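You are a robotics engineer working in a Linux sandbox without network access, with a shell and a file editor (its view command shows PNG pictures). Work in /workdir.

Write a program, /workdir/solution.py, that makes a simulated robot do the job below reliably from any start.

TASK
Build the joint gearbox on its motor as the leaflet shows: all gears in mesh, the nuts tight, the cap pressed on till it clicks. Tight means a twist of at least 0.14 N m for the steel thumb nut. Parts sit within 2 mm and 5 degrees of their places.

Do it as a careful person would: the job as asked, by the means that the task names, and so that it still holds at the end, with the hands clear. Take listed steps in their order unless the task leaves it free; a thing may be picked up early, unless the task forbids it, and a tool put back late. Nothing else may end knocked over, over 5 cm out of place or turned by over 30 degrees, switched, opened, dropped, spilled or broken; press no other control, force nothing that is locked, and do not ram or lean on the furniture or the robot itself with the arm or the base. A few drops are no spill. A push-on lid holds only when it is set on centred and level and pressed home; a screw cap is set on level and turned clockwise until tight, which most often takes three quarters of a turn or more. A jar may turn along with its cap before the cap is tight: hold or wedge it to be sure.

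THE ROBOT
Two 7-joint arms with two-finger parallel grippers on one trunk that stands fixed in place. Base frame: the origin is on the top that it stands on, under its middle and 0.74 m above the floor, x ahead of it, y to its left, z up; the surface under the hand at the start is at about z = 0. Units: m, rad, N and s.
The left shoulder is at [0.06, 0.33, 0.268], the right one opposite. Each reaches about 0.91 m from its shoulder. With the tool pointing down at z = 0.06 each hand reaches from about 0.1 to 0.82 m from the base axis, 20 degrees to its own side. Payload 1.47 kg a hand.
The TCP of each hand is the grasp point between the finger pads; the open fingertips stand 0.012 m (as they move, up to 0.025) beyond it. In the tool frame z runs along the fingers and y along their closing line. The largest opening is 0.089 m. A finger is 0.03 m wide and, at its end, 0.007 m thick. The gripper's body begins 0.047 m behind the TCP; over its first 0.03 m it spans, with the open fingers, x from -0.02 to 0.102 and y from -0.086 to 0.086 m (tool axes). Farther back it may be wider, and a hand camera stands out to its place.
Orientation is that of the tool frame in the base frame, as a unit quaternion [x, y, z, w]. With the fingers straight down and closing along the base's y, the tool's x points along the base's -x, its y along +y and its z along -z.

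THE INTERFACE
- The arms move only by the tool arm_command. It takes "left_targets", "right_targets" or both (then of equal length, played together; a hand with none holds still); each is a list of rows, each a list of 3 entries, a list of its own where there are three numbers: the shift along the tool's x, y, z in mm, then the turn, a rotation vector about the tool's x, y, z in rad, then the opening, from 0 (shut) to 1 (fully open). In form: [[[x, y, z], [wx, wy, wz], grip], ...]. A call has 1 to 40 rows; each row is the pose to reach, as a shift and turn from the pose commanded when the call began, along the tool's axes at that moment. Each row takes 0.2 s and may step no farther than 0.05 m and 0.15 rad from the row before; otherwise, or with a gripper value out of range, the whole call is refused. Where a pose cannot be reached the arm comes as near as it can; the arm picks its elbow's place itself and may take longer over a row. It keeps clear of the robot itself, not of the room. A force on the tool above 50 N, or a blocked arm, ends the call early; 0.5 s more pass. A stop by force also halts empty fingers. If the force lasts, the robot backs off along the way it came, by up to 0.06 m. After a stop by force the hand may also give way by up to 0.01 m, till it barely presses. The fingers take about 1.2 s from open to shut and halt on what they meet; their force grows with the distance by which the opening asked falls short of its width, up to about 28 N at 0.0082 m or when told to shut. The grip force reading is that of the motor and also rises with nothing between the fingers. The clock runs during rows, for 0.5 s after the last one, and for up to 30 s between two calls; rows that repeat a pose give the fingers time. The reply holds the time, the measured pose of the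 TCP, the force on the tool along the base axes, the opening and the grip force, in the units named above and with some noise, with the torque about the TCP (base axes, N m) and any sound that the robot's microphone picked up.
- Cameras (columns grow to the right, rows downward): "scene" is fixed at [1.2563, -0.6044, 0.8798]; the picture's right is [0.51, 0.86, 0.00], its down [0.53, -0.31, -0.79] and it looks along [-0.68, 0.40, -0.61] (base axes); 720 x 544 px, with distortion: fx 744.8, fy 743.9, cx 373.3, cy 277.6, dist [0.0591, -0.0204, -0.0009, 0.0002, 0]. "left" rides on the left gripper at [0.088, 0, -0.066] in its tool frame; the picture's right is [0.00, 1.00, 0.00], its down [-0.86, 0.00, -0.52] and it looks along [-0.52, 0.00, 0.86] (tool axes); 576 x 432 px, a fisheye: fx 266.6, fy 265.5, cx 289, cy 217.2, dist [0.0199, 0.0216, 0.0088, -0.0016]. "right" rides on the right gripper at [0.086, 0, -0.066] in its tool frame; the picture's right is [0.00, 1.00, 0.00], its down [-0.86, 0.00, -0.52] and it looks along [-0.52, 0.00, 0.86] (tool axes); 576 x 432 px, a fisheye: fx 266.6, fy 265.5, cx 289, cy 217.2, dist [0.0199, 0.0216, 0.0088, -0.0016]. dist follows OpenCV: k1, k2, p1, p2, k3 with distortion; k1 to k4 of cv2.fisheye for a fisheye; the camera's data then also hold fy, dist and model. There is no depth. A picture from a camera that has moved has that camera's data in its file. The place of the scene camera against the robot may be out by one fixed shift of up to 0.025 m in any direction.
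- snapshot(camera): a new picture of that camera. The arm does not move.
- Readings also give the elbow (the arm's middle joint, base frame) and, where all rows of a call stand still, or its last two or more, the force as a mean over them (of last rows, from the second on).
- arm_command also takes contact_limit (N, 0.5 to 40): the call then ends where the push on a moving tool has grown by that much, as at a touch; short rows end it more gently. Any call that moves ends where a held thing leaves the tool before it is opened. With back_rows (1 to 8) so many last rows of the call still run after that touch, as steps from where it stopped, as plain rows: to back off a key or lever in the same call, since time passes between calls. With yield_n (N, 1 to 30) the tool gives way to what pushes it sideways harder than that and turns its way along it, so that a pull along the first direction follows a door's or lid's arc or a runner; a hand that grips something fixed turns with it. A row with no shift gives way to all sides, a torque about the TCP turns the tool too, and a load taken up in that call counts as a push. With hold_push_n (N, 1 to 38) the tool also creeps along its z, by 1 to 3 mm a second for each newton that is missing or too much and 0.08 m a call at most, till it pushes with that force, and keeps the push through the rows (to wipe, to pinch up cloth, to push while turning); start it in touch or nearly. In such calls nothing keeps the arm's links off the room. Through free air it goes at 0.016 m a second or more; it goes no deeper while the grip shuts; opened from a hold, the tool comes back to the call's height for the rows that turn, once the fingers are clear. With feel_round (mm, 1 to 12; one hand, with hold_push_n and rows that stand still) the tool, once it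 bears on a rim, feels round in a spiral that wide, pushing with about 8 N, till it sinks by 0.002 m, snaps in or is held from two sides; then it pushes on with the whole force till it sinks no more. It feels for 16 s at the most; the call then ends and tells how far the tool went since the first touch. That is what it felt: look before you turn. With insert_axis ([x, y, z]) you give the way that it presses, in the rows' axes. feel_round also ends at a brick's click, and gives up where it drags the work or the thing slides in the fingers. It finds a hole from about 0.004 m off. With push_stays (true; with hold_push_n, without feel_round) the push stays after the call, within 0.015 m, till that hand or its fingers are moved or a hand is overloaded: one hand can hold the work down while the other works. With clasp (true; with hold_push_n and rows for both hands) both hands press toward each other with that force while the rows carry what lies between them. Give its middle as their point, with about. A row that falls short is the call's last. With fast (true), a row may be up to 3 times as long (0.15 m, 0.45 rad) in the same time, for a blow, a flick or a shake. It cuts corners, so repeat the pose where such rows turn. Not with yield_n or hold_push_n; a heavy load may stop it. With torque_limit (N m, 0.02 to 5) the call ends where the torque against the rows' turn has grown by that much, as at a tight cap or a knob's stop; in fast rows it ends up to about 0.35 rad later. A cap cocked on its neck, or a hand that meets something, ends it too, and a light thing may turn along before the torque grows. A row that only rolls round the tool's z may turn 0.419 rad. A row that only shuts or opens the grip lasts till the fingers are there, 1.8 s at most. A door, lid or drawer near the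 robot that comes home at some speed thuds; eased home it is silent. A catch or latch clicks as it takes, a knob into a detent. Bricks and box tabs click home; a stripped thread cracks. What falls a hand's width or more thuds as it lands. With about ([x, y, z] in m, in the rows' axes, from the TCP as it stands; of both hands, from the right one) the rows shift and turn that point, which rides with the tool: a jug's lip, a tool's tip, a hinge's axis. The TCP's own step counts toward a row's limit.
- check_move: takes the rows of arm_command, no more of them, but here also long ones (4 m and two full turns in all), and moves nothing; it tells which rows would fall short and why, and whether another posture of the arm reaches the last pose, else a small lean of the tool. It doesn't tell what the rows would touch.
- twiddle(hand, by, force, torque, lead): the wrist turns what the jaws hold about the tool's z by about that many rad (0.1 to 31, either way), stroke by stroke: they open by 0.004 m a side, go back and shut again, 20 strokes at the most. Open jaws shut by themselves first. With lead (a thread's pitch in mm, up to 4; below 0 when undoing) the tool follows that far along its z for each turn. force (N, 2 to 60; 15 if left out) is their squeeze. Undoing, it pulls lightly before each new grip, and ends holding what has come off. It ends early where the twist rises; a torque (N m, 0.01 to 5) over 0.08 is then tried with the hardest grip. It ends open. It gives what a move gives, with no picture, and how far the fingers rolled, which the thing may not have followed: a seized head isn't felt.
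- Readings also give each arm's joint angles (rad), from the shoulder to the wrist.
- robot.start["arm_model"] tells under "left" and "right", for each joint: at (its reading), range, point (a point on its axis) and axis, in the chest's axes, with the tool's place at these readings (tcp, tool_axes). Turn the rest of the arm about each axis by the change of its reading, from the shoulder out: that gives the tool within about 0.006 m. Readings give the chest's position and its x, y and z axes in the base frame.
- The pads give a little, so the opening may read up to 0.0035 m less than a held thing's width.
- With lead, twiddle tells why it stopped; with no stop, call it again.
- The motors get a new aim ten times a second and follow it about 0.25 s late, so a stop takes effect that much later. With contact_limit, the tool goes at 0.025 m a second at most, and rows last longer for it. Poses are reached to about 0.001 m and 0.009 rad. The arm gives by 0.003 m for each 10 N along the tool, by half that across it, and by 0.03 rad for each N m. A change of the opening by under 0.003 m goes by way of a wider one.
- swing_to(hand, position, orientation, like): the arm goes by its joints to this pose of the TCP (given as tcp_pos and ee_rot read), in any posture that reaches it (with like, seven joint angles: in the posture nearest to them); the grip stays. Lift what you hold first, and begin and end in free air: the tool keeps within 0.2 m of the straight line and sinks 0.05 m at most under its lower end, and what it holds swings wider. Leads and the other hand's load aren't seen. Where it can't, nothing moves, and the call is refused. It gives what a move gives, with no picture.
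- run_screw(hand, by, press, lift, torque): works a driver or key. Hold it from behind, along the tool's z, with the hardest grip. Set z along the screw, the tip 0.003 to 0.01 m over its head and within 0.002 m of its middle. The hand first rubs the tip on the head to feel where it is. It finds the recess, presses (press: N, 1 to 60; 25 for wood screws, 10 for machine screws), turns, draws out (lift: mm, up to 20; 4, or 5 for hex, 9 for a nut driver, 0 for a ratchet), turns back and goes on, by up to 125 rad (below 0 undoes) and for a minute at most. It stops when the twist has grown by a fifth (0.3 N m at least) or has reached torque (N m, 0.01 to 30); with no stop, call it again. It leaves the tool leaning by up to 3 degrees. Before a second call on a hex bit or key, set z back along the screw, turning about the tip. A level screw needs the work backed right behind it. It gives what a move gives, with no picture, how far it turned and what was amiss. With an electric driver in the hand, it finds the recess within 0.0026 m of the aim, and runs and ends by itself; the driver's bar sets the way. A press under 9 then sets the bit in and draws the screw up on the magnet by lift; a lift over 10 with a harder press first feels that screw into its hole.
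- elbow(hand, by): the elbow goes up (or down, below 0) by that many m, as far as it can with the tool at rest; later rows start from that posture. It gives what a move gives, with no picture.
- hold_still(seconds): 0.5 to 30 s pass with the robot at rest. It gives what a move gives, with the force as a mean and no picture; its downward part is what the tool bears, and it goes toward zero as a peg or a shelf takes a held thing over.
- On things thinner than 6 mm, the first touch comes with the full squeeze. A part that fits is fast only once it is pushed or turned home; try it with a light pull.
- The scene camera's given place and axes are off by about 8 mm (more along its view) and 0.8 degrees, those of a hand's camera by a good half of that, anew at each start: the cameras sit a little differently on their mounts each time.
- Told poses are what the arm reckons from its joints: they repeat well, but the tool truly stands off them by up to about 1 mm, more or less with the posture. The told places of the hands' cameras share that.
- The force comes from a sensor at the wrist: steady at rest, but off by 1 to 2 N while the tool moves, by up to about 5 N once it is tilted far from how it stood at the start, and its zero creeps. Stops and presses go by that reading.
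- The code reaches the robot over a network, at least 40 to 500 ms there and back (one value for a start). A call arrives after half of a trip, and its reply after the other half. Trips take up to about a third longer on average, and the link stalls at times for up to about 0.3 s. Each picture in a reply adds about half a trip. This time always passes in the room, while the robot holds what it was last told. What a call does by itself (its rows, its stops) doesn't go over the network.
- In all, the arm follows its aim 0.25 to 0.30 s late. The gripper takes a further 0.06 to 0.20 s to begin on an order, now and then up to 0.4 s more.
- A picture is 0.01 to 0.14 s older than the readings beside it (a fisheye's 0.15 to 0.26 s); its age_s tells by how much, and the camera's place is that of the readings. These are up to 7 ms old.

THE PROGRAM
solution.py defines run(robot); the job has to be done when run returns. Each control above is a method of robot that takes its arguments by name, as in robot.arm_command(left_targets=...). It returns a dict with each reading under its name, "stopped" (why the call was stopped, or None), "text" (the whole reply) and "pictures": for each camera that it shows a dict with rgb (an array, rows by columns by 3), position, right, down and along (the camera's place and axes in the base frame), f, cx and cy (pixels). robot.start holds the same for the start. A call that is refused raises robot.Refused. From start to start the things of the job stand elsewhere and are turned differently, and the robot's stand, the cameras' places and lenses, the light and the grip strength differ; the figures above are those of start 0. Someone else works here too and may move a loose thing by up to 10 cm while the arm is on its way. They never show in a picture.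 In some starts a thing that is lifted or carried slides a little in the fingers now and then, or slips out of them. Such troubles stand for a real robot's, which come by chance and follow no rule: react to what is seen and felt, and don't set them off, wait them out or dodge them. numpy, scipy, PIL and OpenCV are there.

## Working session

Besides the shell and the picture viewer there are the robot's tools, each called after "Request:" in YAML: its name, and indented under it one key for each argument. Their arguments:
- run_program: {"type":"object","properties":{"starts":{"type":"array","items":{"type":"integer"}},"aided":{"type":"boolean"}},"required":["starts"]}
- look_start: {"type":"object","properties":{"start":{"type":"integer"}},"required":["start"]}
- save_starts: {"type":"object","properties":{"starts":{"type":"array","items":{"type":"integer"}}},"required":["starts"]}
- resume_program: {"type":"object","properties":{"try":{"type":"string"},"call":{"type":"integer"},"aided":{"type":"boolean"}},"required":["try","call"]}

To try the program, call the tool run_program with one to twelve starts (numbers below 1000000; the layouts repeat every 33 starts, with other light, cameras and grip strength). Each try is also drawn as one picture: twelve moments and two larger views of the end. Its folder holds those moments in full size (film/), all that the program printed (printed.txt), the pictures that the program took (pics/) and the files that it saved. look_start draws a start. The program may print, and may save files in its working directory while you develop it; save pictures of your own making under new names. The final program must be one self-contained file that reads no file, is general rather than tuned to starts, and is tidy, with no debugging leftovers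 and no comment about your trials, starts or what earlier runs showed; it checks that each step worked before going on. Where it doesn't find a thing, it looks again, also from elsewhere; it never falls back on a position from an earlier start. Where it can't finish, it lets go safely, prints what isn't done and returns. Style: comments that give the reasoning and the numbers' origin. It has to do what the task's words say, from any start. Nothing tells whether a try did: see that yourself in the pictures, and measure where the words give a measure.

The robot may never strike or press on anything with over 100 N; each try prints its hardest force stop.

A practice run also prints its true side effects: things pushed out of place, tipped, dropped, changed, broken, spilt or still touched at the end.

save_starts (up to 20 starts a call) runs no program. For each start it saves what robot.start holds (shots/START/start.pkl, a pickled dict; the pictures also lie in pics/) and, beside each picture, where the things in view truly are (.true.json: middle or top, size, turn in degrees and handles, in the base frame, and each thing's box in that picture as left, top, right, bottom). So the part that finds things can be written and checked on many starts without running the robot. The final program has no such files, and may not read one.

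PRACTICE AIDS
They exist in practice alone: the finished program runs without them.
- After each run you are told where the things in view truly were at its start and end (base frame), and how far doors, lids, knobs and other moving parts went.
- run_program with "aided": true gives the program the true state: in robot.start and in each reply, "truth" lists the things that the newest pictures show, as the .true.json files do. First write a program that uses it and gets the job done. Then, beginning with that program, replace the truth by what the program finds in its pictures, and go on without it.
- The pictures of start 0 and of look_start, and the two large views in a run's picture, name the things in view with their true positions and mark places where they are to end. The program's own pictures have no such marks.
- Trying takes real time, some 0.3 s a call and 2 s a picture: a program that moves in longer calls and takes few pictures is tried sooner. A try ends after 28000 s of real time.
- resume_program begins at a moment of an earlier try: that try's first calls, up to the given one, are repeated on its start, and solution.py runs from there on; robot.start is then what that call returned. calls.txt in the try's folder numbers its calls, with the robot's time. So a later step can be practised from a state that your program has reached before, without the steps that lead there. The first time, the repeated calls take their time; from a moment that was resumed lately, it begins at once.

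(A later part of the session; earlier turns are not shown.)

```bash
cd /workdir; cat src/40_hand.py
```

```text
# ============================================== Moving ==============================================

# Clearances for the arm's links, the hand and the fingers: on the way, and when working on a part.
TRAVEL_MARGINS, WORK_MARGINS = (0.02, 0.02, 0.02), (0.015, 0.006, 0.002)
JOINT_WEIGHTS = np.array([1.0, 1.0, 0.8, 0.8, 0.4, 0.4, 0.15])      # roughly what each joint sweeps
ROW_TURN = 0.14                                                     # just under a row's limit
SWIVELS = (0.0, 0.6, -0.6, 1.2, -1.2)                               # values to try for joint 3
KEEP_OUT = 0.08         # check_move lets fingers no nearer than this to the axis of an arm's column

Reach = namedtuple("Reach", "hand cost index place axes way posture")   # the posture is up along the way
Hold = namedtuple("Hold", "kind place axes")                            # a part's pose in tool axes


class Hand:
    """One arm with its gripper and camera."""

    def __init__(self, robot, side, room):
        self.robot, self.side, self.room, self.arm = robot, side, room, Arm(side, robot.start)
        self.other = None
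        self.read(robot.start)
        self.aim, self.jaws = (self.place, self.axes), self.width   # what was last commanded
        self.held = None        # a Hold
        self.motor = None       # the motor as this arm's own reckoning has it
        self.sounds = ""
        self.dead_ends = []     # postures to which no way was found from here
        self.refused = []       # postures from which the robot would not go down to a part
        self.folded = self.arm.folded()
        view = View(robot.start["pictures"][side])
        self.mount = self.told_mount = np.r_[(view.place - self.place) @ view.axes, np.zeros(3)]

    # ---- Readings ----

    def read(self, reply):
        self.place = np.array(reply[self.side + "_tcp_pos"])
        self.axes = Rotation.from_quat(reply[self.side + "_ee_rot"]).as_matrix()
        self.q = np.array(reply[self.side + "_joint angles"])
        self.width, self.time = reply[self.side + "_grip_width"], reply["t"]

    def call(self, control, **arguments):
        try:
            reply = control(**arguments)
        except self.robot.Refused as refusal:
            raise NoWay(f"the robot refused a move: {refusal}") from refusal
        self.read(reply)
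        self.sounds += str(reply.get("heard", ""))
        if self.held and ("left the tool" in (reply["stopped"] or "") or self.width < RING.width / 2):
            part, self.held, self.aim = self.holding(), None, (self.place, self.axes)
            raise Slip(part)
        return reply

    def hold(self, part):
        self.held = Hold(part.kind, (part.place - self.place) @ self.axes, self.axes.T @ part.axes)

    def holding(self):
        return Part.at(self.held.kind, self.place + self.axes @ self.held.place, self.axes @ self.held.axes)

    @property
    def sag(self):
        """How much lower the held part may come to hang: a carrier held by one arm can pivot on the pads."""
        return 0.055 if self.held.kind is CARRIER and self.width < CARRIER.width / 2 else 0.0

    def shape(self, q=None, opening=None):
        """The spheres of the arm and of what it holds."""
        load = None
        if self.held is not None:
            kind, size = self.held.kind, max(self.held.kind.height / 2, 0.012)
            centres = max(kind.radius - size, 0) * heading(np.arange(8) * np.pi / 4) + UP * kind.height / 2
            load = np.c_[self.held.place + centres @ self.held.axes.T, [size] * 8]
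            if self.sag:
                load = np.r_[load, [[0, 0, tip_length(self.width), self.sag]]]
        return self.arm.spheres(self.q if q is None else q, opening or max(self.width, self.jaws), load)

    def view(self, picture, own=True):
        """A picture of this hand's camera (or of the scene's), with the robot masked out of it."""
        view = View(picture)
        ((mine,), my_radii, links), ((theirs,), their_radii, _) = self.shape(), self.other.shape()
        centres, radii = np.r_[mine, theirs], np.r_[my_radii, their_radii]
        keep = np.ones(len(radii), bool)
        if own:
            view.tcp, view.hand, view.posture, view.opening = self.place, self, self.q, self.jaws
            view.mount(self.mount)
            keep[:len(links)] = links < 6
            view.known &= ~view.covered(self.place + corners @ self.axes.T for corners in finger_boxes(self.width))
        pole = np.vstack([spheres_along(*capsule) for capsule in POLE_CAPSULES])
        view.hide_spheres(np.r_[centres[keep], pole[:, :3]], np.r_[radii[keep] + 0.008, pole[:, 3] + 0.004])
        return view.read_colours()

    def look(self):
        """A fisheye's picture is up to 0.26 s old, so the arm rests before it."""
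        self.call(self.robot.hold_still, seconds=0.5)
        return self.view(self.robot.snapshot(camera=self.side)["pictures"][self.side])

    # ---- Straight moves ----

    def line(self, place, axes, step, rest=0):
        """Tool poses along a line from the commanded one, and `rest` more at its end."""
        shift, spin = place - self.aim[0], rotvec(self.aim[1].T @ axes)
        count = np.ceil(max(1, np.linalg.norm(shift) / step, np.linalg.norm(spin) / ROW_TURN))
        count = int(min(count, 40 - rest))
        shares = np.minimum(np.arange(1, count + rest + 1) / count, 1)[:, None]
        return self.aim[0] + shares * shift, self.aim[1] @ turn(shares * spin)

    def rows(self, places, axes):
        shifts, spins = (places - self.aim[0]) @ self.aim[1] / MM, rotvec(self.aim[1].T @ axes)
        grip = float(np.clip(self.jaws / FULL_OPENING, 0, 1))
        return {self.side + "_targets": [[shift, spin, grip] for shift, spin in zip(shifts.tolist(), spins.tolist())]}

    def play(self, places, axes, **options):
        """One call through these tool poses. Returns why it stopped early, or ""."""
        stopped = self.call(self.robot.arm_command, **self.rows(places, axes), **options)["stopped"] or ""
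        # Stops, pushes and short rows move the commanded pose; the measured one then stands for it.
        arrived = not stopped and self.is_at(places[-1], axes[-1])
        self.aim = (places[-1], axes[-1]) if arrived else (self.place, self.axes)
        return stopped

    def move(self, place=None, axes=None, step=0.025, rest=0, **options):
        place = self.aim[0] if place is None else place
        axes = self.aim[1] if axes is None else axes
        return self.play(*self.line(place, axes, step, rest), **options)

    def is_at(self, place, axes):
        """Within what the arm is said to reach: about 1 mm and 0.009 rad."""
        return np.linalg.norm(self.place - place) < 1.6 * MM and np.linalg.norm(rotvec(self.axes.T @ axes)) < 0.014

    def go(self, place, axes=None, **options):
        """Moves along a line and makes sure that the hand arrives, or all but."""
        axes = self.aim[1] if axes is None else axes
        for _ in range(3):
            stopped = self.move(place, axes, **options)
            if stopped or self.is_at(place, axes):
                break
        short = np.linalg.norm(self.place - place)
        if short > (0.0016 if stopped else 0.004):
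            raise Trouble(f"the {self.side} hand stopped {short / MM:.0f} mm short")

    def lower(self, place, axes, gap, limit, way=UP):
        """Comes down to a pose, by feel over the last `gap`. The joints stick a little, so what the
        hand misses by on the way down is taken off the aim. Returns how high it stopped."""
        self.go(place + way * gap, axes)
        miss = (self.place - self.aim[0]) * [1, 1, 0]
        self.move(place - miss, self.aim[1] @ self.axes.T @ axes, step=0.002, contact_limit=limit)
        return self.place[2] - place[2]

    def wiggle(self, angle):
        """Turns the held part that far each way about its own axis and back, under a light push."""
        turns = angle * np.sin(np.linspace(0, 2 * np.pi, 25)[1:])
        self.call(self.robot.arm_command, hold_push_n=3, about=self.held.place.tolist(),
                  **{self.side + "_targets": [[[0, 0, 0], [0, 0, float(t)], 0.0] for t in turns]})
        self.aim = (self.place, self.axes)

    def twiddle(self, **options):
        reply = self.call(self.robot.twiddle, hand=self.side, **options)
        self.aim, self.jaws = (self.place, self.axes), self.width
        return reply

    def can_go(self, place, axes):
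        return "fall short" not in self.robot.check_move(**self.rows(*self.line(place, axes, 0.025)))["text"]

    def grip(self, opening):
        self.jaws = opening
        self.move(rest=1)

    # ---- Planned moves ----

    def slack(self, q, work=False, but=None, opening=None):
        """For each posture and sphere, the clearance beyond its margin. On the way the table counts
        as high as the tallest part, for any that nobody has seen; at work only the known ones do,
        `but` for the part or the motor that the fingers are meant to touch."""
        centres, radii, links = self.shape(q, opening)
        fingers, outer, inner = links == 8, links >= 6, links <= 2
        gaps = self.room.distance(centres)
        if work:
            floor = np.where(fingers, np.inf, centres[..., 2])
            gaps = np.min([gaps, floor, self.room.part_distance(centres, but)], 0)
            if but is self.room.motor:
                gaps[:, fingers] = np.inf
        else:
            gaps = np.minimum(gaps, centres[..., 2] - PLANET.height)
        gaps = np.minimum(gaps, self.other.arm.root_distance(centres))
        own = sphere_distance(centres[:, outer], centres[:, inner], radii[inner])
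        gaps[:, outer] = np.minimum(gaps[:, outer], own)
        for hand in (self, self.other):
            column = apart(centres[:, fingers], hand.arm.shoulder) - KEEP_OUT
            gaps[:, fingers] = np.minimum(gaps[:, fingers], column)
        margins = np.array(WORK_MARGINS if work else TRAVEL_MARGINS)[np.clip(links - 6, 0, 2)]
        return (gaps - radii - margins)[:, links >= 2]

    def reach(self, places, axes, rise=0.0, but=None, extra=0.0, opening=None, ways=UP):
        """The best of several tool poses, or None. The hand must be free to come down to it along its
        way from `rise` above. Costs: the caller's `extra`, a swung elbow, a long way, a tight spot
        and a wrist near its stop."""
        ways = np.broadcast_to(ways, places.shape)
        for swivels in (SWIVELS[:1], SWIVELS[1:]):
            index = np.tile(np.arange(len(places)), len(swivels))
            seed = self.arm.guess(places[index], np.repeat(swivels, len(places)))
            upper, good = self.arm.solve(places[index] + ways[index] * rise, axes[index], seed)
            index, upper = index[good], upper[good]
            if not len(index):
                continue
            lower, good = self.arm.solve(places[index], axes[index], upper)
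            slack = np.minimum(self.slack(lower, True, but, opening), self.slack(upper, True, None, opening)).min(1)
            cost = (np.broadcast_to(extra, len(places))[index] + np.abs(upper[:, 2])
                    + 0.5 * np.linalg.norm((upper - self.q) * JOINT_WEIGHTS, axis=1)
                    + 40 * np.maximum(0.015 - slack, 0) + np.maximum(np.abs(upper[:, 6]) - 2.5, 0))
            for posture in self.dead_ends + self.refused:
                cost[np.abs(upper - posture)[:, :6].max(1) < 0.2] = np.inf
            cost[~good | (slack < 0) | (np.abs(lower - upper).max(1) > 1.0)] = np.inf
            if np.isfinite(cost.min()):
                best = index[cost.argmin()]
                return Reach(self, cost.min(), best, places[best], axes[best], ways[best], upper[cost.argmin()])
        return None

    def detours(self, ends):
        """Postures to pass through: the ends raised or with the elbow swung, and the folded ones."""
        found = [self.folded[self.folded[:, 2] == 0]]
        for q, far in (ends, ends[::-1]):
            place, axes = self.arm.tool(q)
            grid = np.array(list(itertools.product((0.0, 0.03, 0.07, 0.13, 0.22), (0.0, 0.5, 1.0))))
            seed = np.tile(q, (len(grid), 1))
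            seed[:, 0], seed[:, 2] = q[0] + 0.8 * grid[:, 1] * q[2], q[2] * (1 - grid[:, 1])
            raised, good = self.arm.solve(place + UP * grid[:, :1], np.repeat(axes, len(grid), 0), seed)
            found += [raised[good], np.c_[raised[good, :6], np.full(good.sum(), far[6])]]
        return np.unique(np.vstack(found).round(2), axis=0)

    def route(self, goal, mind_other):
        """A chain of postures from here to `goal`, with free straight joint moves between them."""
        theirs, their_radii, _ = self.other.shape()

        def slack(q):
            result = self.slack(q)
            if mind_other:
                centres, radii, links = self.shape(q)
                gaps = sphere_distance(centres, theirs[0], their_radii) - radii
                result = np.minimum(result, gaps[:, links >= 2] - TRAVEL_MARGINS[0])
            return result

        # Where an end is already tight, each sphere must only come no nearer than it is there.
        ends = np.array([self.q, goal])
        least = np.minimum(slack(ends).min(0) - 0.002, 0)
        if (slack(between(*ends)) >= least).all():
            return ends
        nodes = self.detours(ends)
        nodes = np.vstack([ends, nodes[(slack(nodes) >= least).all(1)]])
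        spans, free = np.linalg.norm((nodes[:, None] - nodes) * JOINT_WEIGHTS, axis=-1), set()
        for attempt in range(600):      # few long legs if possible; short ones are likelier to be free
            lengths, before = dijkstra(0.3 + spans ** (1 + attempt // 60), indices=1, return_predecessors=True)
            if np.isinf(lengths[0]):
                break
            chain = [0]
            while chain[-1] != 1:
                chain.append(before[chain[-1]])
            for a, b in zip(chain, chain[1:]):
                if (a, b) not in free and not (slack(between(nodes[a], nodes[b])) >= least).all():
                    spans[a, b] = spans[b, a] = np.inf
                    break
                free.add((a, b))
            else:
                return nodes[chain]
        raise NoWay(f"no free way was found for the {self.side} arm")

    def swing(self, q):
        (place,), (axes,) = self.arm.tool(q)
        reply = self.call(self.robot.swing_to, hand=self.side, position=place.tolist(),
                          orientation=Rotation.from_matrix(axes).as_quat().tolist(), like=q.tolist())
        self.aim = (place, axes) if self.is_at(place, axes) else (self.place, self.axes)
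        if reply["stopped"] or np.linalg.norm(self.place - place) > 0.01:
            raise Trouble(f"the {self.side} arm did not finish a swing: {reply['stopped']}")

    def follow(self, chain):
        """Swings along the chain in pieces short enough that the robot takes them as they are."""
        for a, b in zip(chain, chain[1:]):
            for q in np.linspace(a, b, 2 + int(np.abs(b - a)[:4].max() / 0.9))[1:]:
                self.swing(q)

    def glide(self, chain):
        """Follows the chain at 0.1 m/s, as a swing would fling a part that comes loose. Rows leave
        the elbow to the robot, so between calls it is put back if it has strayed."""
        postures = np.vstack([between(a, b) for a, b in zip(chain, chain[1:])])
        places, axes = self.arm.tool(postures)
        steps = np.max([np.linalg.norm(np.diff(places, axis=0), axis=1) / 0.02,
                        np.linalg.norm(rotvec(axes[:-1].transpose(0, 2, 1) @ axes[1:]), axis=1) / (0.9 * ROW_TURN),
                        np.abs(np.diff(postures[:, 2])) / 0.04], 0)
        progress = np.r_[0, np.cumsum(steps + 1e-6)]
        marks = np.linspace(0, progress[-1], 2 + int(progress[-1]))[1:]
        postures = np.transpose([np.interp(marks, progress, joint) for joint in postures.T])
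        for some in np.array_split(postures, 1 + len(postures) // 13):
            stopped = self.play(*self.arm.tool(some))
            if stopped:
                raise Trouble(f"the {self.side} arm was stopped on its way: {stopped}")
            note("glide", len(some), self.q - some[-1], "%.2f" % np.linalg.norm((self.q - some[-1]) * JOINT_WEIGHTS))
            if np.linalg.norm((self.q - some[-1]) * JOINT_WEIGHTS) > 0.25:
                self.swing(some[-1])

    def travel(self, goal):
        """Goes to a posture, after the other arm has made way if it must."""
        try:
            chain = self.route(goal, mind_other=False)
            swept = np.vstack([between(a, b)[::3] for a, b in zip(chain, chain[1:])] + [goal])
            centres, radii, links = self.shape(swept)
            keep = (links >= 3) & (radii > 0.015)
            self.other.make_way(centres[:, keep].reshape(-1, 3), np.tile(radii[keep], len(swept)))
            self.set_out(goal)
        except NoWay:
            self.dead_ends.append(goal)
            raise
        self.dead_ends, self.other.dead_ends = [], []

    def set_out(self, goal):
        """Where the robot refuses, it may want more free air round the hand than this plan does."""
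        go_along, chain = self.glide if self.held else self.follow, self.route(goal, mind_other=True)
        try:
            go_along(chain)
        except NoWay:
            self.move(at_height(self.place, np.clip(0.22, self.place[2], self.place[2] + 0.07)))
            go_along(self.route(goal, mind_other=True))

    def make_way(self, centres, radii):
        """Folds the arm away from these spheres. The robot steers an elbow off the other arm from
        about 0.1 m on, which would spoil the planned postures."""
        options = np.vstack([self.q, self.folded])
        options = options[np.r_[True, self.slack(self.folded).min(1) > 0]]
        mine, my_radii, links = self.shape(options)
        if (sphere_distance(mine[0], centres, radii) - my_radii)[links >= 3].min() > 0.1:
            return
        gaps = np.array([sphere_distance(one, centres, radii) for one in mine]) - my_radii
        gaps = np.stack([gaps[:, links == link].min(1) for link in range(3, 9)], 1)
        cost = (100 * (np.maximum(0.2 - gaps, 0) ** 2).sum(1)
                + np.linalg.norm((options - self.q) * JOINT_WEIGHTS, axis=1) / 10)
        better = np.flatnonzero(cost < cost[0] - 0.2)
        least = min(self.slack(self.q).min(), 0) - 0.002
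        roundabout = [self.slack(between(self.q, options[i])[::3]).min() < least for i in better]
        for best in better[np.argsort(cost[better] + roundabout)[:8]]:
            with suppress(NoWay):
                return self.set_out(options[best])


def between(a, b):
    """Postures along a straight joint move, so close that no sphere jumps more than about 25 mm."""
    return np.linspace(a, b, 2 + int(np.linalg.norm((b - a) * JOINT_WEIGHTS) / 0.03))
```

```bash
cd /workdir; ls runs/037_start1019; ls runs/037_start1019/pics | wc -l; sed -n 440,530p runs/037_start1019/calls.txt | cut -c1-220
```

```text
calls.txt
film
film.png
pics
printed.txt
solution.py
388
440 1217.4 s swing_to
441 1218.6 s hold_still
442 1218.8 s snapshot
443 1221.2 s swing_to
444 1222.9 s swing_to
445 1225.4 s swing_to
446 1227.4 s arm_command
447 1228.5 s hold_still
448 1228.7 s snapshot
449 1232.1 s swing_to
450 1233.3 s arm_command
451 1234.4 s hold_still
452 1234.6 s snapshot
453 1240.3 s swing_to
454 1241.5 s arm_command
455 1242.7 s hold_still
456 1242.9 s snapshot
457 1247.0 s swing_to
458 1249.7 s swing_to
459 1250.8 s hold_still
460 1251.0 s snapshot
461 1254.6 s swing_to
462 1255.8 s hold_still
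463 1256.0 s snapshot
464 1259.5 s swing_to
465 1260.7 s hold_still
466 1260.9 s snapshot
467 1268.2 s swing_to
468 1269.3 s hold_still
469 1269.5 s snapshot
470 1271.5 s swing_to
471 1272.7 s hold_still
472 1272.8 s snapshot
473 1275.1 s swing_to
474 1276.3 s hold_still
475 1276.5 s snapshot
476 1278.4 s swing_to
477 1280.9 s swing_to
478 1284.6 s swing_to
479 1285.8 s hold_still
480 1286.0 s snapshot
481 1289.0 s swing_to
482 1290.1 s hold_still
483 1290.3 s snapshot
484 1292.9 s swing_to
485 1294.1 s hold_still
486 1294.2 s snapshot
487 1296.7 s swing_to
488 1297.9 s hold_still
489 1298.0 s snapshot
490 1300.7 s swing_to
491 1302.1 s swing_to
492 1303.3 s hold_still
493 1303.5 s snapshot
494 1305.3 s swing_to
495 1306.9 s swing_to
496 1308.6 s swing_to
497 1309.8 s hold_still
498 1309.9 s snapshot
499 1311.7 s swing_to
500 1313.2 s swing_to
501 1314.4 s hold_still
502 1314.6 s snapshot
503 1316.0 s swing_to
504 1317.8 s swing_to
505 1319.7 s swing_to
506 1322.4 s swing_to
507 1323.6 s hold_still
508 1323.7 s snapshot
509 1327.2 s swing_to
510 1328.7 s swing_to
511 1329.9 s hold_still
512 1330.1 s snapshot
513 1333.9 s swing_to
514 1336.3 s swing_to
515 1337.3 s swing_to
516 1338.5 s hold_still
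517 1338.7 s snapshot
518 1341.4 s swing_to
519 1344.9 s swing_to
520 1346.0 s hold_still
521 1346.2 s snapshot
522 1348.1 s swing_to
523 1349.6 s swing_to
524 1350.8 s hold_still
525 1351.0 s snapshot
526 1360.1 s swing_to
527 1363.6 s swing_to
528 1364.6 s swing_to
529 1365.8 s hold_still
530 1366.0 s snapshot
```

```bash
cd /workdir; cat src/30_arm.py; ls runs/037_start1019/film; ls runs/037_start1019/pics | tail -8; cat runs/037_start1019/pics/$(ls runs/037_start1019/pics | grep json | tail -1)
```

```text
# ================================== The arms and the room round them ==================================

# The left arm as capsules (link, end, end, radius), seen from its shoulder with all joints at zero;
# the right arm is its mirror image. Sizes were matched to the arms' outlines in scene pictures.
ARM_CAPSULES = [
    (0, (0, 0, -.268), (0, 0, -.268), .068), (0, (0, 0, -.22), (0, 0, -.10), .050),
    (1, (0, 0, -.06), (0, .01, 0), .050),
    (2, (0, -.075, 0), (0, -.07, .08), .048), (2, (0, -.04, .12), (0, 0, .15), .047),
    (3, (0, 0, .20), (.0525, -.025, .293), .045), (3, (.0525, .02, .293), (.0525, .02, .293), .045),
    (4, (.0525, .075, .293), (-.025, .07, .37), .046), (4, (-.025, .035, .40), (-.025, 0, .43), .045),
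    (5, (-.025, 0, .48), (-.025, .055, .58), .042), (5, (-.025, .055, .635), (-.025, .055, .635), .040),
    (6, (-.025, -.005, .635), (-.101, 0, .635), .043), (6, (-.101, 0, .68), (-.101, 0, .72), .040)]
# The hand in tool axes: flange, body, motor box, camera stalk, camera, knuckles.
HAND_CAPSULES = [
    ((0, 0, -.15), (0, 0, -.12), .040), ((0, -.02, -.085), (0, .02, -.085), .036),
    ((-.042, 0, -.105), (-.042, 0, -.085), .024), ((.05, 0, -.105), (.07, 0, -.087), .012),
    ((.088, 0, -.07), (.088, 0, -.07), .022), ((0, -.045, -.06), (0, .045, -.06), .020)]
# The pole between the arms, in the base frame: foot, bracket, tube, head.
POLE_CAPSULES = [
    ((0, 0, 0), (0, 0, .035), .048), ((-.06, 0, .10), (.035, 0, .10), .028),
    ((0, 0, .10), (-.19, 0, .80), .022), ((-.17, -.05, .85), (-.17, .05, .85), .070)]


def spheres_along(a, b, radius):
    """Rows of (x, y, z, radius) that fill a capsule."""
    count = 1 + int(np.ceil(np.linalg.norm(np.subtract(b, a)) / radius))
    return np.c_[np.linspace(a, b, count), np.full(count, radius)]


def finger_spheres(opening):
    """Both fingers in tool axes: small spheres round the blades, larger ones for their links."""
    half, tip, r = opening / 2, tip_length(opening), FINGER_THICKNESS / 2
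    edge = FINGER_HALF_WIDTH - r
    rows = [(x, half + r, tip - back, r) for x in (-edge, 0, edge) for back in (r, 0.012)]
    rows += [(x, half + 0.007, tip - back, 0.008) for x in (-0.008, 0.008) for back in (0.026, 0.041)]
    rows += [(0, half + 0.016, tip - 0.052, 0.016), (0, half / 2 + 0.042, tip - 0.072, 0.019)]
    rows = np.array(rows)
    return np.r_[rows, rows * [1, -1, 1, 1]]


def finger_boxes(opening):
    """Corners (tool axes) of boxes round what a hand's camera sees of it: blades, their thick
    roots, the links and the body. Matched to its pictures."""
    half, tip = opening / 2, tip_length(opening)
    boxes = [((-.016, .016), (half - .0008, half + .0075), (tip - .05, tip + .001)),
             ((-.016, .016), (half, half + .013), (tip - .05, tip - .012)),
             ((-.016, .017), (half - .002, half + .023), (tip - .09, tip - .031)),
             ((-.016, .017), (half, .075), (-.07, tip - .046)), ((-.02, .03), (0, .075), (-.08, -.036))]
    corners = [np.array(list(itertools.product(*box))) for box in boxes]
    return corners + [box * [1, -1, 1] for box in corners]


class Arm:
    """Kinematics and shape of one arm. The methods take many postures at once, one to a row."""

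    def __init__(self, side, start):
        model, chest = start["arm_model"][side], np.array(start["chest position"])
        points, axes = np.array(model["point"]) + chest, unit(np.array(model["axis"]))
        tcp, tool = np.array(model["tcp"]) + chest, np.array(model["tool_axes"]).T
        for j in reversed(range(7)):        # undo each joint's reading: this gives the zero posture
            back = turn(-model["at"][j] * axes[j])
            points[j + 1:] = (points[j + 1:] - points[j]) @ back.T + points[j]
            axes[j + 1:] = axes[j + 1:] @ back.T
            tcp, tool = back @ (tcp - points[j]) + points[j], back @ tool
        self.points, self.axes, self.zero_tcp, self.zero_tool = points, axes, tcp, turn(rotvec(tool))
        self.shoulder, self.limits = points[0], np.array(model["range"])
        mirror = [1, 1 if side == "left" else -1, 1, 1]
        self.body = [(link, spheres_along(a, b, r) * mirror + np.r_[self.shoulder, 0])
                     for link, a, b, r in ARM_CAPSULES]
        self.hand = np.vstack([spheres_along(*capsule) for capsule in HAND_CAPSULES])

    def root_distance(self, points):
        """From each point to what the arm fills however it folds away: the foot of its column, the
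        column and the disc that its shoulder sweeps (see ARM_CAPSULES)."""
        radial, z = apart(points, self.shoulder), points[..., 2] - self.shoulder[2]
        return np.min([np.hypot(radial, z + 0.268) - 0.07, outside(radial, z) - 0.05,
                       outside(radial - 0.075, np.abs(z - 0.04) - 0.04) - 0.048], 0)

    def links(self, q):
        """How each of the eight links is turned and shifted from the zero posture."""
        turns, shifts = [np.tile(np.eye(3), (len(q), 1, 1))], [np.zeros((len(q), 3))]
        for j, (point, axis) in enumerate(zip(self.points, self.axes)):
            joint = turn(q[:, j:j + 1] * axis)
            shifts.append(shifts[-1] + np.einsum("nij,nj->ni", turns[-1], point - joint @ point))
            turns.append(turns[-1] @ joint)
        return turns, shifts

    def tool(self, q):
        turns, shifts = self.links(np.atleast_2d(q))
        return turns[7] @ self.zero_tcp + shifts[7], turns[7] @ self.zero_tool

    def spheres(self, q, opening, load=None):
        """Centres, radii and link numbers of the arm's spheres; 8 marks fingers and `load`."""
        turns, shifts = self.links(np.atleast_2d(q))
        ends = finger_spheres(opening) if load is None else np.r_[finger_spheres(opening), load]
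        groups = self.body + [(link, np.c_[s[:, :3] @ self.zero_tool.T + self.zero_tcp, s[:, 3]])
                              for link, s in ((7, self.hand), (8, ends))]
        centres = [s[:, :3] @ turns[min(link, 7)].transpose(0, 2, 1) + shifts[min(link, 7)][:, None]
                   for link, s in groups]
        return (np.concatenate(centres, 1), np.concatenate([s[:, 3] for _, s in groups]),
                np.concatenate([np.full(len(s), link) for link, s in groups]))

    def guess(self, places, swivel):
        """Elbow-up postures that face the places, to start `solve` from."""
        q = np.tile([0.0, 0.4, 0.0, 1.9, 0.0, 0.9, 0.0], (len(places), 1))
        q[:, 0] = bearing(places - self.shoulder) * self.axes[0, 2] - 0.8 * swivel
        q[:, 2] = swivel
        return q

    def folded(self):
        """Postures with the hand high and near the shoulder, all round its front half."""
        spans = [(0.19, 0.46), (0.28, 0.34), (0.28, 0.44), (0.42, 0.34), (0.42, 0.44)]
        angles, radii, heights, swivels = np.array([
            (angle, *span, swivel) for angle in np.radians(np.arange(-120, 121, 15))
            for span in spans for swivel in (0.0, 0.7, -0.7)]).T
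        places = at_height(self.shoulder, 0) + heading(angles) * radii[:, None] + np.outer(heights, UP)
        q, good = self.solve(places, pointing_down(angles + np.pi), self.guess(places, swivels))
        return q[good]

    def solve(self, places, axes, seed):
        """Postures for the tool poses, and which are valid. Joint 3 stays as in the seed: that
        fixes the elbow, the arm's one spare freedom."""
        q, free = np.array(seed, float), [0, 1, 3, 4, 5, 6]
        for _ in range(30):
            turns, shifts = self.links(q)
            tcp, tool = turns[7] @ self.zero_tcp + shifts[7], turns[7] @ self.zero_tool
            roll = np.einsum("nji,njk->nik", tool, axes)       # joint 7 alone takes up the roll
            q[:, 6] += self.axes[6, 2] * np.arctan2(roll[:, 1, 0] - roll[:, 0, 1], roll[:, 0, 0] + roll[:, 1, 1])
            miss = np.c_[places - tcp, 0.3 * np.cross(tool[:, :, 2], axes[:, :, 2])]
            if np.abs(miss).max() < 2e-5:
                break
            spin = np.stack([turns[j] @ self.axes[j] for j in free], -1)
            lever = np.stack([tcp - turns[j] @ self.points[j] - shifts[j] for j in free], -1)
            jacobian = np.concatenate([np.cross(spin, lever, axis=1), 0.3 * spin], 1)
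            across = jacobian.transpose(0, 2, 1)
            step = np.linalg.solve(across @ jacobian + 2e-4 * np.eye(6), across @ miss[..., None])[..., 0]
            q[:, free] += step / np.maximum(1, np.abs(step).max(1, keepdims=True) / 0.5)
        q[:, 0::2] = wrap(q[:, 0::2])
        inside = ((q > self.limits[:, 0] + 0.12) & (q < self.limits[:, 1] - 0.12)).all(1)
        bent = q[:, 3] > 0.60       # the elbow is straight at 0.40; near there it can't follow a line
        return q, (np.abs(miss).max(1) < 5e-4) & inside & bent


class Room:
    """What the arms must stay clear of."""

    def __init__(self):
        self.motor = None       # a Motor
        self.leaflet = None     # (middle of its lower edge, level direction in which it leans)
        self.wall = None        # (level direction toward it, its distance from the origin)
        self.doubt = 0.0        # how far these three may be off
        self.parts = []         # what lies loose on the table

    def distance(self, points):
        """From each point to the nearest of wall, leaflet, motor and pole."""
        z = points[..., 2]
        foot, back = self.leaflet
        along, behind = (points - foot) @ np.cross(UP, back), (points - foot) @ back
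        face = (z * LEAFLET_RUN - behind * LEAFLET_HEIGHT) / np.hypot(LEAFLET_RUN, LEAFLET_HEIGHT)
        profile = np.max([face, z - LEAFLET_HEIGHT, -behind, behind - LEAFLET_RUN - 0.02], 0)
        square = np.abs((points - self.motor.middle) @ turn(UP * self.motor.square))[..., :2].max(-1)
        radial = apart(points, self.motor.middle)
        gaps = [self.wall[1] - points @ self.wall[0],
                outside(profile, np.abs(along) - LEAFLET_WIDTH / 2),
                outside(square - PLATE_HALF, z - PLATE_TOP),
                outside(radial - RIM_OUTER, z - TRAY_FLOOR - RING.height),
                outside(radial - CARRIER.radius, z - NUT.home - NUT.height)]
        pole = [capsule_distance(points, *capsule) for capsule in POLE_CAPSULES]
        return np.minimum(np.min(gaps, 0) - self.doubt, np.min(pole, 0))

    def solids(self):
        """Corners of convex hulls round the motor's foot, its body and the leaflet, a little large."""
        foot, back = self.leaflet
        plate = (PLATE_HALF + 0.003) * np.sqrt(2) * heading(self.motor.square + np.pi / 4 + np.arange(4) * np.pi / 2)
        drum = (RIM_OUTER + 0.003) * heading(np.arange(12) * np.pi / 6)
        profile = [(-0.008, 0), (LEAFLET_RUN, LEAFLET_HEIGHT + 0.012), (LEAFLET_RUN + 0.05, 0)]
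        sheet = [foot + run * back + z * UP + side * (LEAFLET_WIDTH / 2 + 0.008) * np.cross(UP, back)
                 for run, z in profile for side in (-1, 1)]
        return [self.motor.middle + np.r_[plate, plate + UP * PLATE_TOP],
                self.motor.middle + np.r_[drum, drum + UP * SHOULDER, drum * 0.7 + UP * 0.1], np.array(sheet)]

    def part_distance(self, points, but=None):
        """From each point to the nearest loose part, each taken as a drum."""
        gaps = [outside(apart(points, part.middle) - part.kind.radius,
                        points[..., 2] - part.middle[2] - part.kind.height / 2)
                for part in self.parts if part is not but]
        return np.min(gaps + [np.ones(points.shape[:-1])], 0)


def outside(a, b):
    """Distance to a solid bounded in two crossed directions, from the distances beyond each bound."""
    return np.hypot(np.maximum(a, 0), np.maximum(b, 0)) + np.minimum(np.maximum(a, b), 0)


def capsule_distance(points, a, b, radius):
    offset, span = points - a, np.subtract(b, a)
    share = np.clip(offset @ span / (span @ span), 0, 1)
    return np.linalg.norm(offset - share[..., None] * span, axis=-1) - radius


def sphere_distance(points, centres, radii):
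    """From each point to the nearest of these spheres."""
    squares = ((points ** 2).sum(-1)[..., None] + (centres ** 2).sum(-1)[..., None, :]
               - 2 * points @ np.swapaxes(centres, -1, -2))
    return (np.sqrt(np.maximum(squares, 0)) - radii).min(-1)
00_0s.png
01_47s.png
02_99s.png
03_168s.png
04_269s.png
05_434s.png
06_655s.png
07_880s.png
08_1148s.png
09_1416s.png
10_1742s.png
11_2056s.png
944_right.json
944_right.png
962_right.json
962_right.png
970_right.json
970_right.png
983_right.json
983_right.png
{"position": [0.0774, -0.0054, 0.1825], "right": [0.6912, 0.7227, -0.0003], "down": [0.6988, -0.6686, -0.2541], "along": [-0.1838, 0.1754, -0.9672], "f": 266.6, "cx": 289.0, "cy": 217.2, "fy": 265.5, "dist": [0.0199, 0.0216, 0.0088, -0.0016], "model": "fisheye", "age_s": 0.191}
```

```bash
cd /workdir; cat src/10_head.py
```

```text
"""Builds the joint gearbox on its motor in the leaflet's order: ring gear, three planets, sun,
carrier plate, three thumb nuts, shaft cap.

The hand cameras are calibrated on the motor itself. Each part is then found, measured from close
by, picked up, measured again in the fingers and lowered into place by feel. Free moves are planned
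in joint space against a sphere model of the arms, since the robot does not keep clear of the room.
Units are m, rad and N; places are in the base frame, whose z = 0 is the table top.
"""
import itertools
from collections import namedtuple
from contextlib import suppress
from dataclasses import dataclass, replace

import cv2
import numpy as np
from scipy import ndimage
from scipy.optimize import differential_evolution, least_squares
from scipy.sparse.csgraph import dijkstra
from scipy.spatial.transform import Rotation

MM = 0.001
UP = np.array([0.0, 0.0, 1.0])
SIDES = ("left", "right")
LUMA = np.float32([0.3, 0.59, 0.11])      # the mix of red, green and blue that is sharp in a picture

# ---- The motor and the leaflet, measured in calibrated close-up pictures and by touch ----
STUD_CIRCLE = 33.75 * MM                # gears of module 2.5: 2.5 * (12 + 15) / 2
RIM_OUTER, RIM_TOP, TRAY_FLOOR = 66.2 * MM, 56.1 * MM, 52.0 * MM
PIN_RADIUS, SHOULDER = 5.0 * MM, 76.0 * MM          # the plain part of a stud, for the planet
THREAD_RADIUS, STUD_TOP = 3.0 * MM, 92.8 * MM
SHAFT_RADIUS, SHAFT_TOP = 4.0 * MM, 94.0 * MM
PLATE_HALF, PLATE_TOP = 70.0 * MM, 10.0 * MM        # the motor's square foot
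LEAFLET_WIDTH, LEAFLET_RUN, LEAFLET_HEIGHT = 0.42, 0.175, 0.265     # a sheet that leans back
BENCH_DEPTH, BENCH_WIDTH = 0.9, 1.24                # the motor stands in the middle of its bench
THIRD = 2 * np.pi / 3

# ---- The gripper, from its description and from touching the table at several openings ----
FULL_OPENING = 0.0888
FINGER_HALF_WIDTH, FINGER_THICKNESS = 15 * MM, 7 * MM
TIP_OPENINGS = np.array([0, 8.1, 21.9, 35.9, 52.9, 88.8]) * MM
TIP_LENGTHS = np.array([24.6, 25.2, 25.4, 24.9, 22.8, 12.5]) * MM   # fingertips beyond the TCP


@dataclass(frozen=True)
class Kind:
    """A kind of part, measured like the motor. Heights count from the part's foot."""
    name: str
    radius: float
    height: float
    repeats: int        # how often its shape repeats in one turn; 0 if it is round
    width: float        # between the pads that hold it
    tips: float         # how high the fingertips hold it
    home: float         # the height of its foot in the finished gearbox

    @property
    def period(self):
        return 2 * np.pi / max(self.repeats, 1)

    @property
    def bases(self):
        return (BLOCK.height, 0.0) if self is CARRIER else (0.0,)

    def underside(self, rise):
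        """How far it reaches below its middle, if its axis has that much of an upward component."""
        drums = DRUMS.get(self, [(self.radius, 0, self.height)])
        return np.max([radius * np.sqrt(np.maximum(1 - rise ** 2, 0)) + (self.height / 2 - z) * rise
                       for radius, *ends in drums for z in ends], 0)


# Each part is held as deep as the fingers can follow it home: gears by the hub, just over the teeth;
# the ring by its wall, clear of the tray's rim; the carrier between one arm's end and the fork of
# the other two, clear of the ring; a nut by its head; the cap between the nuts.
RING = Kind("ring gear", 61 * MM, 17 * MM, 42, 11.6 * MM, 6 * MM, TRAY_FLOOR)
PLANET = Kind("planet gear", 20.8 * MM, 23 * MM, 15, 18.6 * MM, 13.5 * MM, TRAY_FLOOR)
SUN = Kind("sun gear", 17 * MM, 23 * MM, 12, 17.8 * MM, 13.5 * MM, TRAY_FLOOR)
CARRIER = Kind("carrier plate", 46 * MM, 6 * MM, 3, 64.7 * MM, -4.5 * MM, SHOULDER)
NUT = Kind("thumb nut", 10.5 * MM, 13 * MM, 0, 21 * MM, 2 * MM, SHOULDER + CARRIER.height)
CAP = Kind("shaft cap", 9 * MM, 22 * MM, 0, 17.8 * MM, 10 * MM, SHOULDER + CARRIER.height)
BLOCK = Kind("wooden block", 16 * MM, 14 * MM, 0, 0, 0, 0)      # the carrier is laid out on it
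COUNTS = {RING: 1, PLANET: 3, SUN: 1, CARRIER: 1, NUT: 3, CAP: 1}      # in the leaflet's order
TEETH = 12 * MM             # the height of a planet's or the sun's teeth; the hub is above them
CARRIER_ARM = 44.5 * MM     # from its middle to the end of an arm
RING_BORE = 50.5 * MM       # the radius at the tips of the ring's teeth
# The parts that can topple, as drums (radius, from, to) with the widest first, and their bores' radii.
DRUMS = {kind: np.array(drums) * MM for kind, drums in {
    PLANET: [(20.3, 0, 12), (9.3, 12, 23)], SUN: [(16.5, 0, 12), (8.9, 12, 23)],
    NUT: [(10.3, 5, 13), (6.2, 0, 5)], CAP: [(8.9, 0, 22)]}.items()}
BORES = {PLANET: 5.2 * MM, SUN: 4.2 * MM, NUT: 3.1 * MM, CAP: 4.2 * MM}


@dataclass(eq=False)
class Part:
    kind: Kind
    place: np.ndarray       # the middle of its foot
    angle: float = 0.0      # toward a tooth, a gap of the ring or an arm of the carrier
    tilt: tuple = (0.0, 0.0)    # then about x and y, as a rotation vector
    trust: float = 0.0      # how clearly and from how near it was seen
    examined: bool = False  # seen from several sides, so that its height and tilt are known

    @classmethod
    def at(cls, kind, place, axes):
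        hinge = np.cross(UP, axes[:, 2])
        tilt = unit(hinge + [1e-9, 0, 0]) * np.arctan2(np.linalg.norm(hinge), axes[2, 2])
        return cls(kind, place, bearing(turn(-tilt) @ axes[:, 0]), tuple(tilt[:2]))

    @classmethod
    def posed(cls, kind, pose):
        return cls(kind, pose[:3], pose[3], tuple(pose[4:]))

    @property
    def pose(self):
        return np.r_[self.place, self.angle, self.tilt]

    @property
    def axes(self):
        return turn([*self.tilt, 0]) @ turn(UP * self.angle)

    @property
    def middle(self):
        return self.place + self.axes[:, 2] * self.kind.height / 2

    @property
    def slope(self):
        return np.linalg.norm(self.tilt)

    @property
    def lowest(self):
        return self.middle[2] - self.kind.underside(np.cos(self.slope))

    @property
    def standing(self):
        """Whether it stands as it was laid out: upright on the table, or the carrier on its block."""
        return self.slope < 0.12 and np.abs(np.subtract(self.kind.bases, self.place[2])).min() < 0.003


@dataclass
class Motor:
    middle: np.ndarray      # on the table
    square: float = 0.0     # the turn of its square foot
    stud: float = 0.0       # toward its first stud

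    def seat(self, stud, z):
        """The place at height z on that stud, or on the shaft if `stud` is None."""
        return self.middle + UP * z + (0 if stud is None else STUD_CIRCLE * heading(self.stud + stud * THIRD))


class Trouble(Exception):
    """A step did not work out; the text says what was seen or felt."""


class NoWay(Trouble):
    """No way was found for a move, or the robot would not make it."""


class Lost(Trouble):
    """The search for a part has been given up, so trying again is of no use."""

    def __init__(self, kind):
        super().__init__(f"no {kind.name} was found that could be taken")


class Slip(Trouble):
    """A part left the fingers, about where `part` has it."""

    def __init__(self, part):
        super().__init__(f"the {part.kind.name} slipped out of the fingers")
        self.part = part


# ======================================= Geometry helpers =======================================

def unit(v):
    return v / np.maximum(np.linalg.norm(v, axis=-1, keepdims=True), 1e-12)


def heading(angle):
    """The level unit vector(s) at this angle from the x axis."""
    angle = np.asarray(angle, float)
    return np.stack([np.cos(angle), np.sin(angle), np.zeros_like(angle)], -1)


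def bearing(v):
    return np.arctan2(v[..., 1], v[..., 0])


def wrap(angle, period=2 * np.pi):
    return (angle + period / 2) % period - period / 2


def turn(rotvec):
    return Rotation.from_rotvec(rotvec).as_matrix()


def rotvec(matrix):
    return Rotation.from_matrix(matrix).as_rotvec()


def at_height(p, z):
    return np.array([p[0], p[1], z])


def apart(a, b):
    """The level distance between places."""
    return np.linalg.norm(np.asarray(a)[..., :2] - np.asarray(b)[..., :2], axis=-1)


def pointing_down(yaw, lean=0.0):
    """Tool axes with the camera looking toward `yaw`; a lean swings the fingertips that way too."""
    return turn(np.multiply.outer(yaw, UP)) @ np.diag([-1.0, 1.0, -1.0]) @ turn([0.0, -lean, 0.0])


def yaw_of(axes):
    """The inverse of `pointing_down`, read from the closing line, which stays level."""
    return bearing(axes[..., 1]) - np.pi / 2


def retreat(axes):
    """The way up from a grasp on the table, per unit of height. A leaning hand also backs off, which
    takes it away from what it leans for: the end of its reach, or a column of the robot."""
    return UP - axes[..., 2] * [1, 1, 0]


def tip_length(opening):
    return float(np.interp(opening, TIP_OPENINGS, TIP_LENGTHS))
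```

```bash
cd /workdir; python - <<'E'
import cv2, numpy as np, glob, json, os, re
for run in ("037_start1019","036_start1005","035_start59"):
    fs=sorted(glob.glob(f"runs/{run}/film/*.png"))
    ims=[cv2.imread(f,0).astype(np.float32) for f in fs]
    print(run, ims[0].shape)
    print([os.path.basename(f) for f in fs])
E
cat runs/036_start1005/printed.txt | cut -c1-300 | tail -8; python - <<'E'
import glob, json, os, numpy as np
fs=sorted(glob.glob("/workdir/runs/037_start1019/pics/*.json"), key=lambda f:int(os.path.basename(f).split('_')[0]))
for f in fs[55:]:
    d=json.load(open(f)); p=np.array(d['position']); 
    if p[1]>0.12 and p[0]>0.2: print(os.path.basename(f), p.round(3), np.round(d['along'],2))
E
```

```text
037_start1019 (400, 640)
['00_0s.png', '01_47s.png', '02_99s.png', '03_168s.png', '04_269s.png', '05_434s.png', '06_655s.png', '07_880s.png', '08_1148s.png', '09_1416s.png', '10_1742s.png', '11_2056s.png']
036_start1005 (400, 640)
['00_0s.png', '01_33s.png', '02_85s.png', '03_122s.png', '04_174s.png', '05_249s.png', '06_408s.png', '07_570s.png', '08_702s.png', '09_819s.png', '10_1009s.png', '11_1176s.png']
035_start59 (400, 640)
['00_0s.png', '01_169s.png', '02_642s.png', '03_1591s.png', '04_2680s.png', '05_3656s.png', '06_4986s.png', '07_6798s.png', '08_8828s.png', '09_10845s.png', '10_12653s.png', '11_14263s.png']
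Trying again: the planet gear slipped out of the fingers
Trying again: no planet gear could be measured
Stopped, as no planet gear was found that could be taken. Not fitted: planet gear, sun gear, carrier plate, thumb nut, thumb nut, thumb nut, shaft cap.
345_left.json [0.857 0.22  0.197] [-0.19 -0.05 -0.98]
352_left.json [0.882 0.222 0.122] [-0.19 -0.05 -0.98]
477_left.json [0.819 0.12  0.206] [-0.18  0.05 -0.98]
490_left.json [0.79  0.187 0.316] [-0.48 -0.19 -0.86]
494_left.json [0.648 0.215 0.316] [ 0.38 -0.36 -0.85]
527_left.json [0.625 0.125 0.316] [ 0.37  0.37 -0.85]
531_left.json [0.53  0.164 0.316] [-0.    0.52 -0.86]
536_right.json [0.437 0.124 0.316] [-0.37  0.37 -0.85]
554_left.json [0.764 0.309 0.316] [-0.36 -0.36 -0.86]
558_left.json [0.531 0.416 0.317] [-0.   -0.51 -0.86]
564_right.json [0.257 0.302 0.316] [ 0.37 -0.36 -0.86]
587_right.json [0.52  0.235 0.141] [ 0.23 -0.46 -0.86]
601_left.json [0.662 0.188 0.14 ] [-0.46 -0.23 -0.86]
639_left.json [0.465 0.201 0.141] [ 0.   -0.52 -0.86]
661_left.json [0.619 0.173 0.141] [ 0.5   0.14 -0.86]
667_left.json [0.828 0.188 0.141] [-0.51  0.04 -0.86]
708_right.json [0.308 0.128 0.14 ] [-0.03  0.52 -0.86]
712_right.json [0.408 0.24  0.141] [-0.51 -0.03 -0.86]
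716_right.json [0.281 0.303 0.141] [ 0.03 -0.51 -0.86]
806_left.json [0.597 0.146 0.316] [ 0.26  0.45 -0.85]
810_left.json [0.496 0.16  0.316] [-0.13  0.5  -0.85]
834_left.json [0.723 0.366 0.316] [-0.26 -0.45 -0.86]
838_left.json [0.431 0.404 0.317] [ 0.13 -0.5  -0.86]
862_right.json [0.378 0.188 0.141] [ 0.49 -0.18 -0.85]
873_left.json [0.515 0.251 0.14 ] [-0.18 -0.48 -0.86]
888_left.json [0.463 0.199 0.141] [ 0.01 -0.52 -0.86]
917_right.json [0.308 0.135 0.14 ] [-0.02  0.52 -0.85]
920_right.json [0.394 0.208 0.14 ] [-0.52 -0.01 -0.86]
925_right.json [0.256 0.305 0.14 ] [ 0.19 -0.48 -0.86]
929_left.json [0.59  0.202 0.141] [ 0.01 -0.52 -0.86]
933_left.json [0.413 0.126 0.141] [ 0.52  0.01 -0.86]
```

```bash
cd /workdir; python - <<'E'
import cv2, numpy as np, glob, json, os, re
tiles=[]
for run in ("037_start1019","036_start1005"):
    fs=sorted(glob.glob(f"runs/{run}/film/*.png"))
    ims=[cv2.imread(f,0) for f in fs]
    row=[]
    for i in (7,8,9,10,11):
        d=cv2.absdiff(ims[i],ims[0])
        row.append(cv2.resize(np.clip(d*4.0,0,255).astype(np.uint8),(384,240),interpolation=cv2.INTER_AREA))
    tiles.append(np.hstack(row))
cv2.imwrite("dev/leafdiff.png",np.vstack(tiles))
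E
```

```text
(no output)
```

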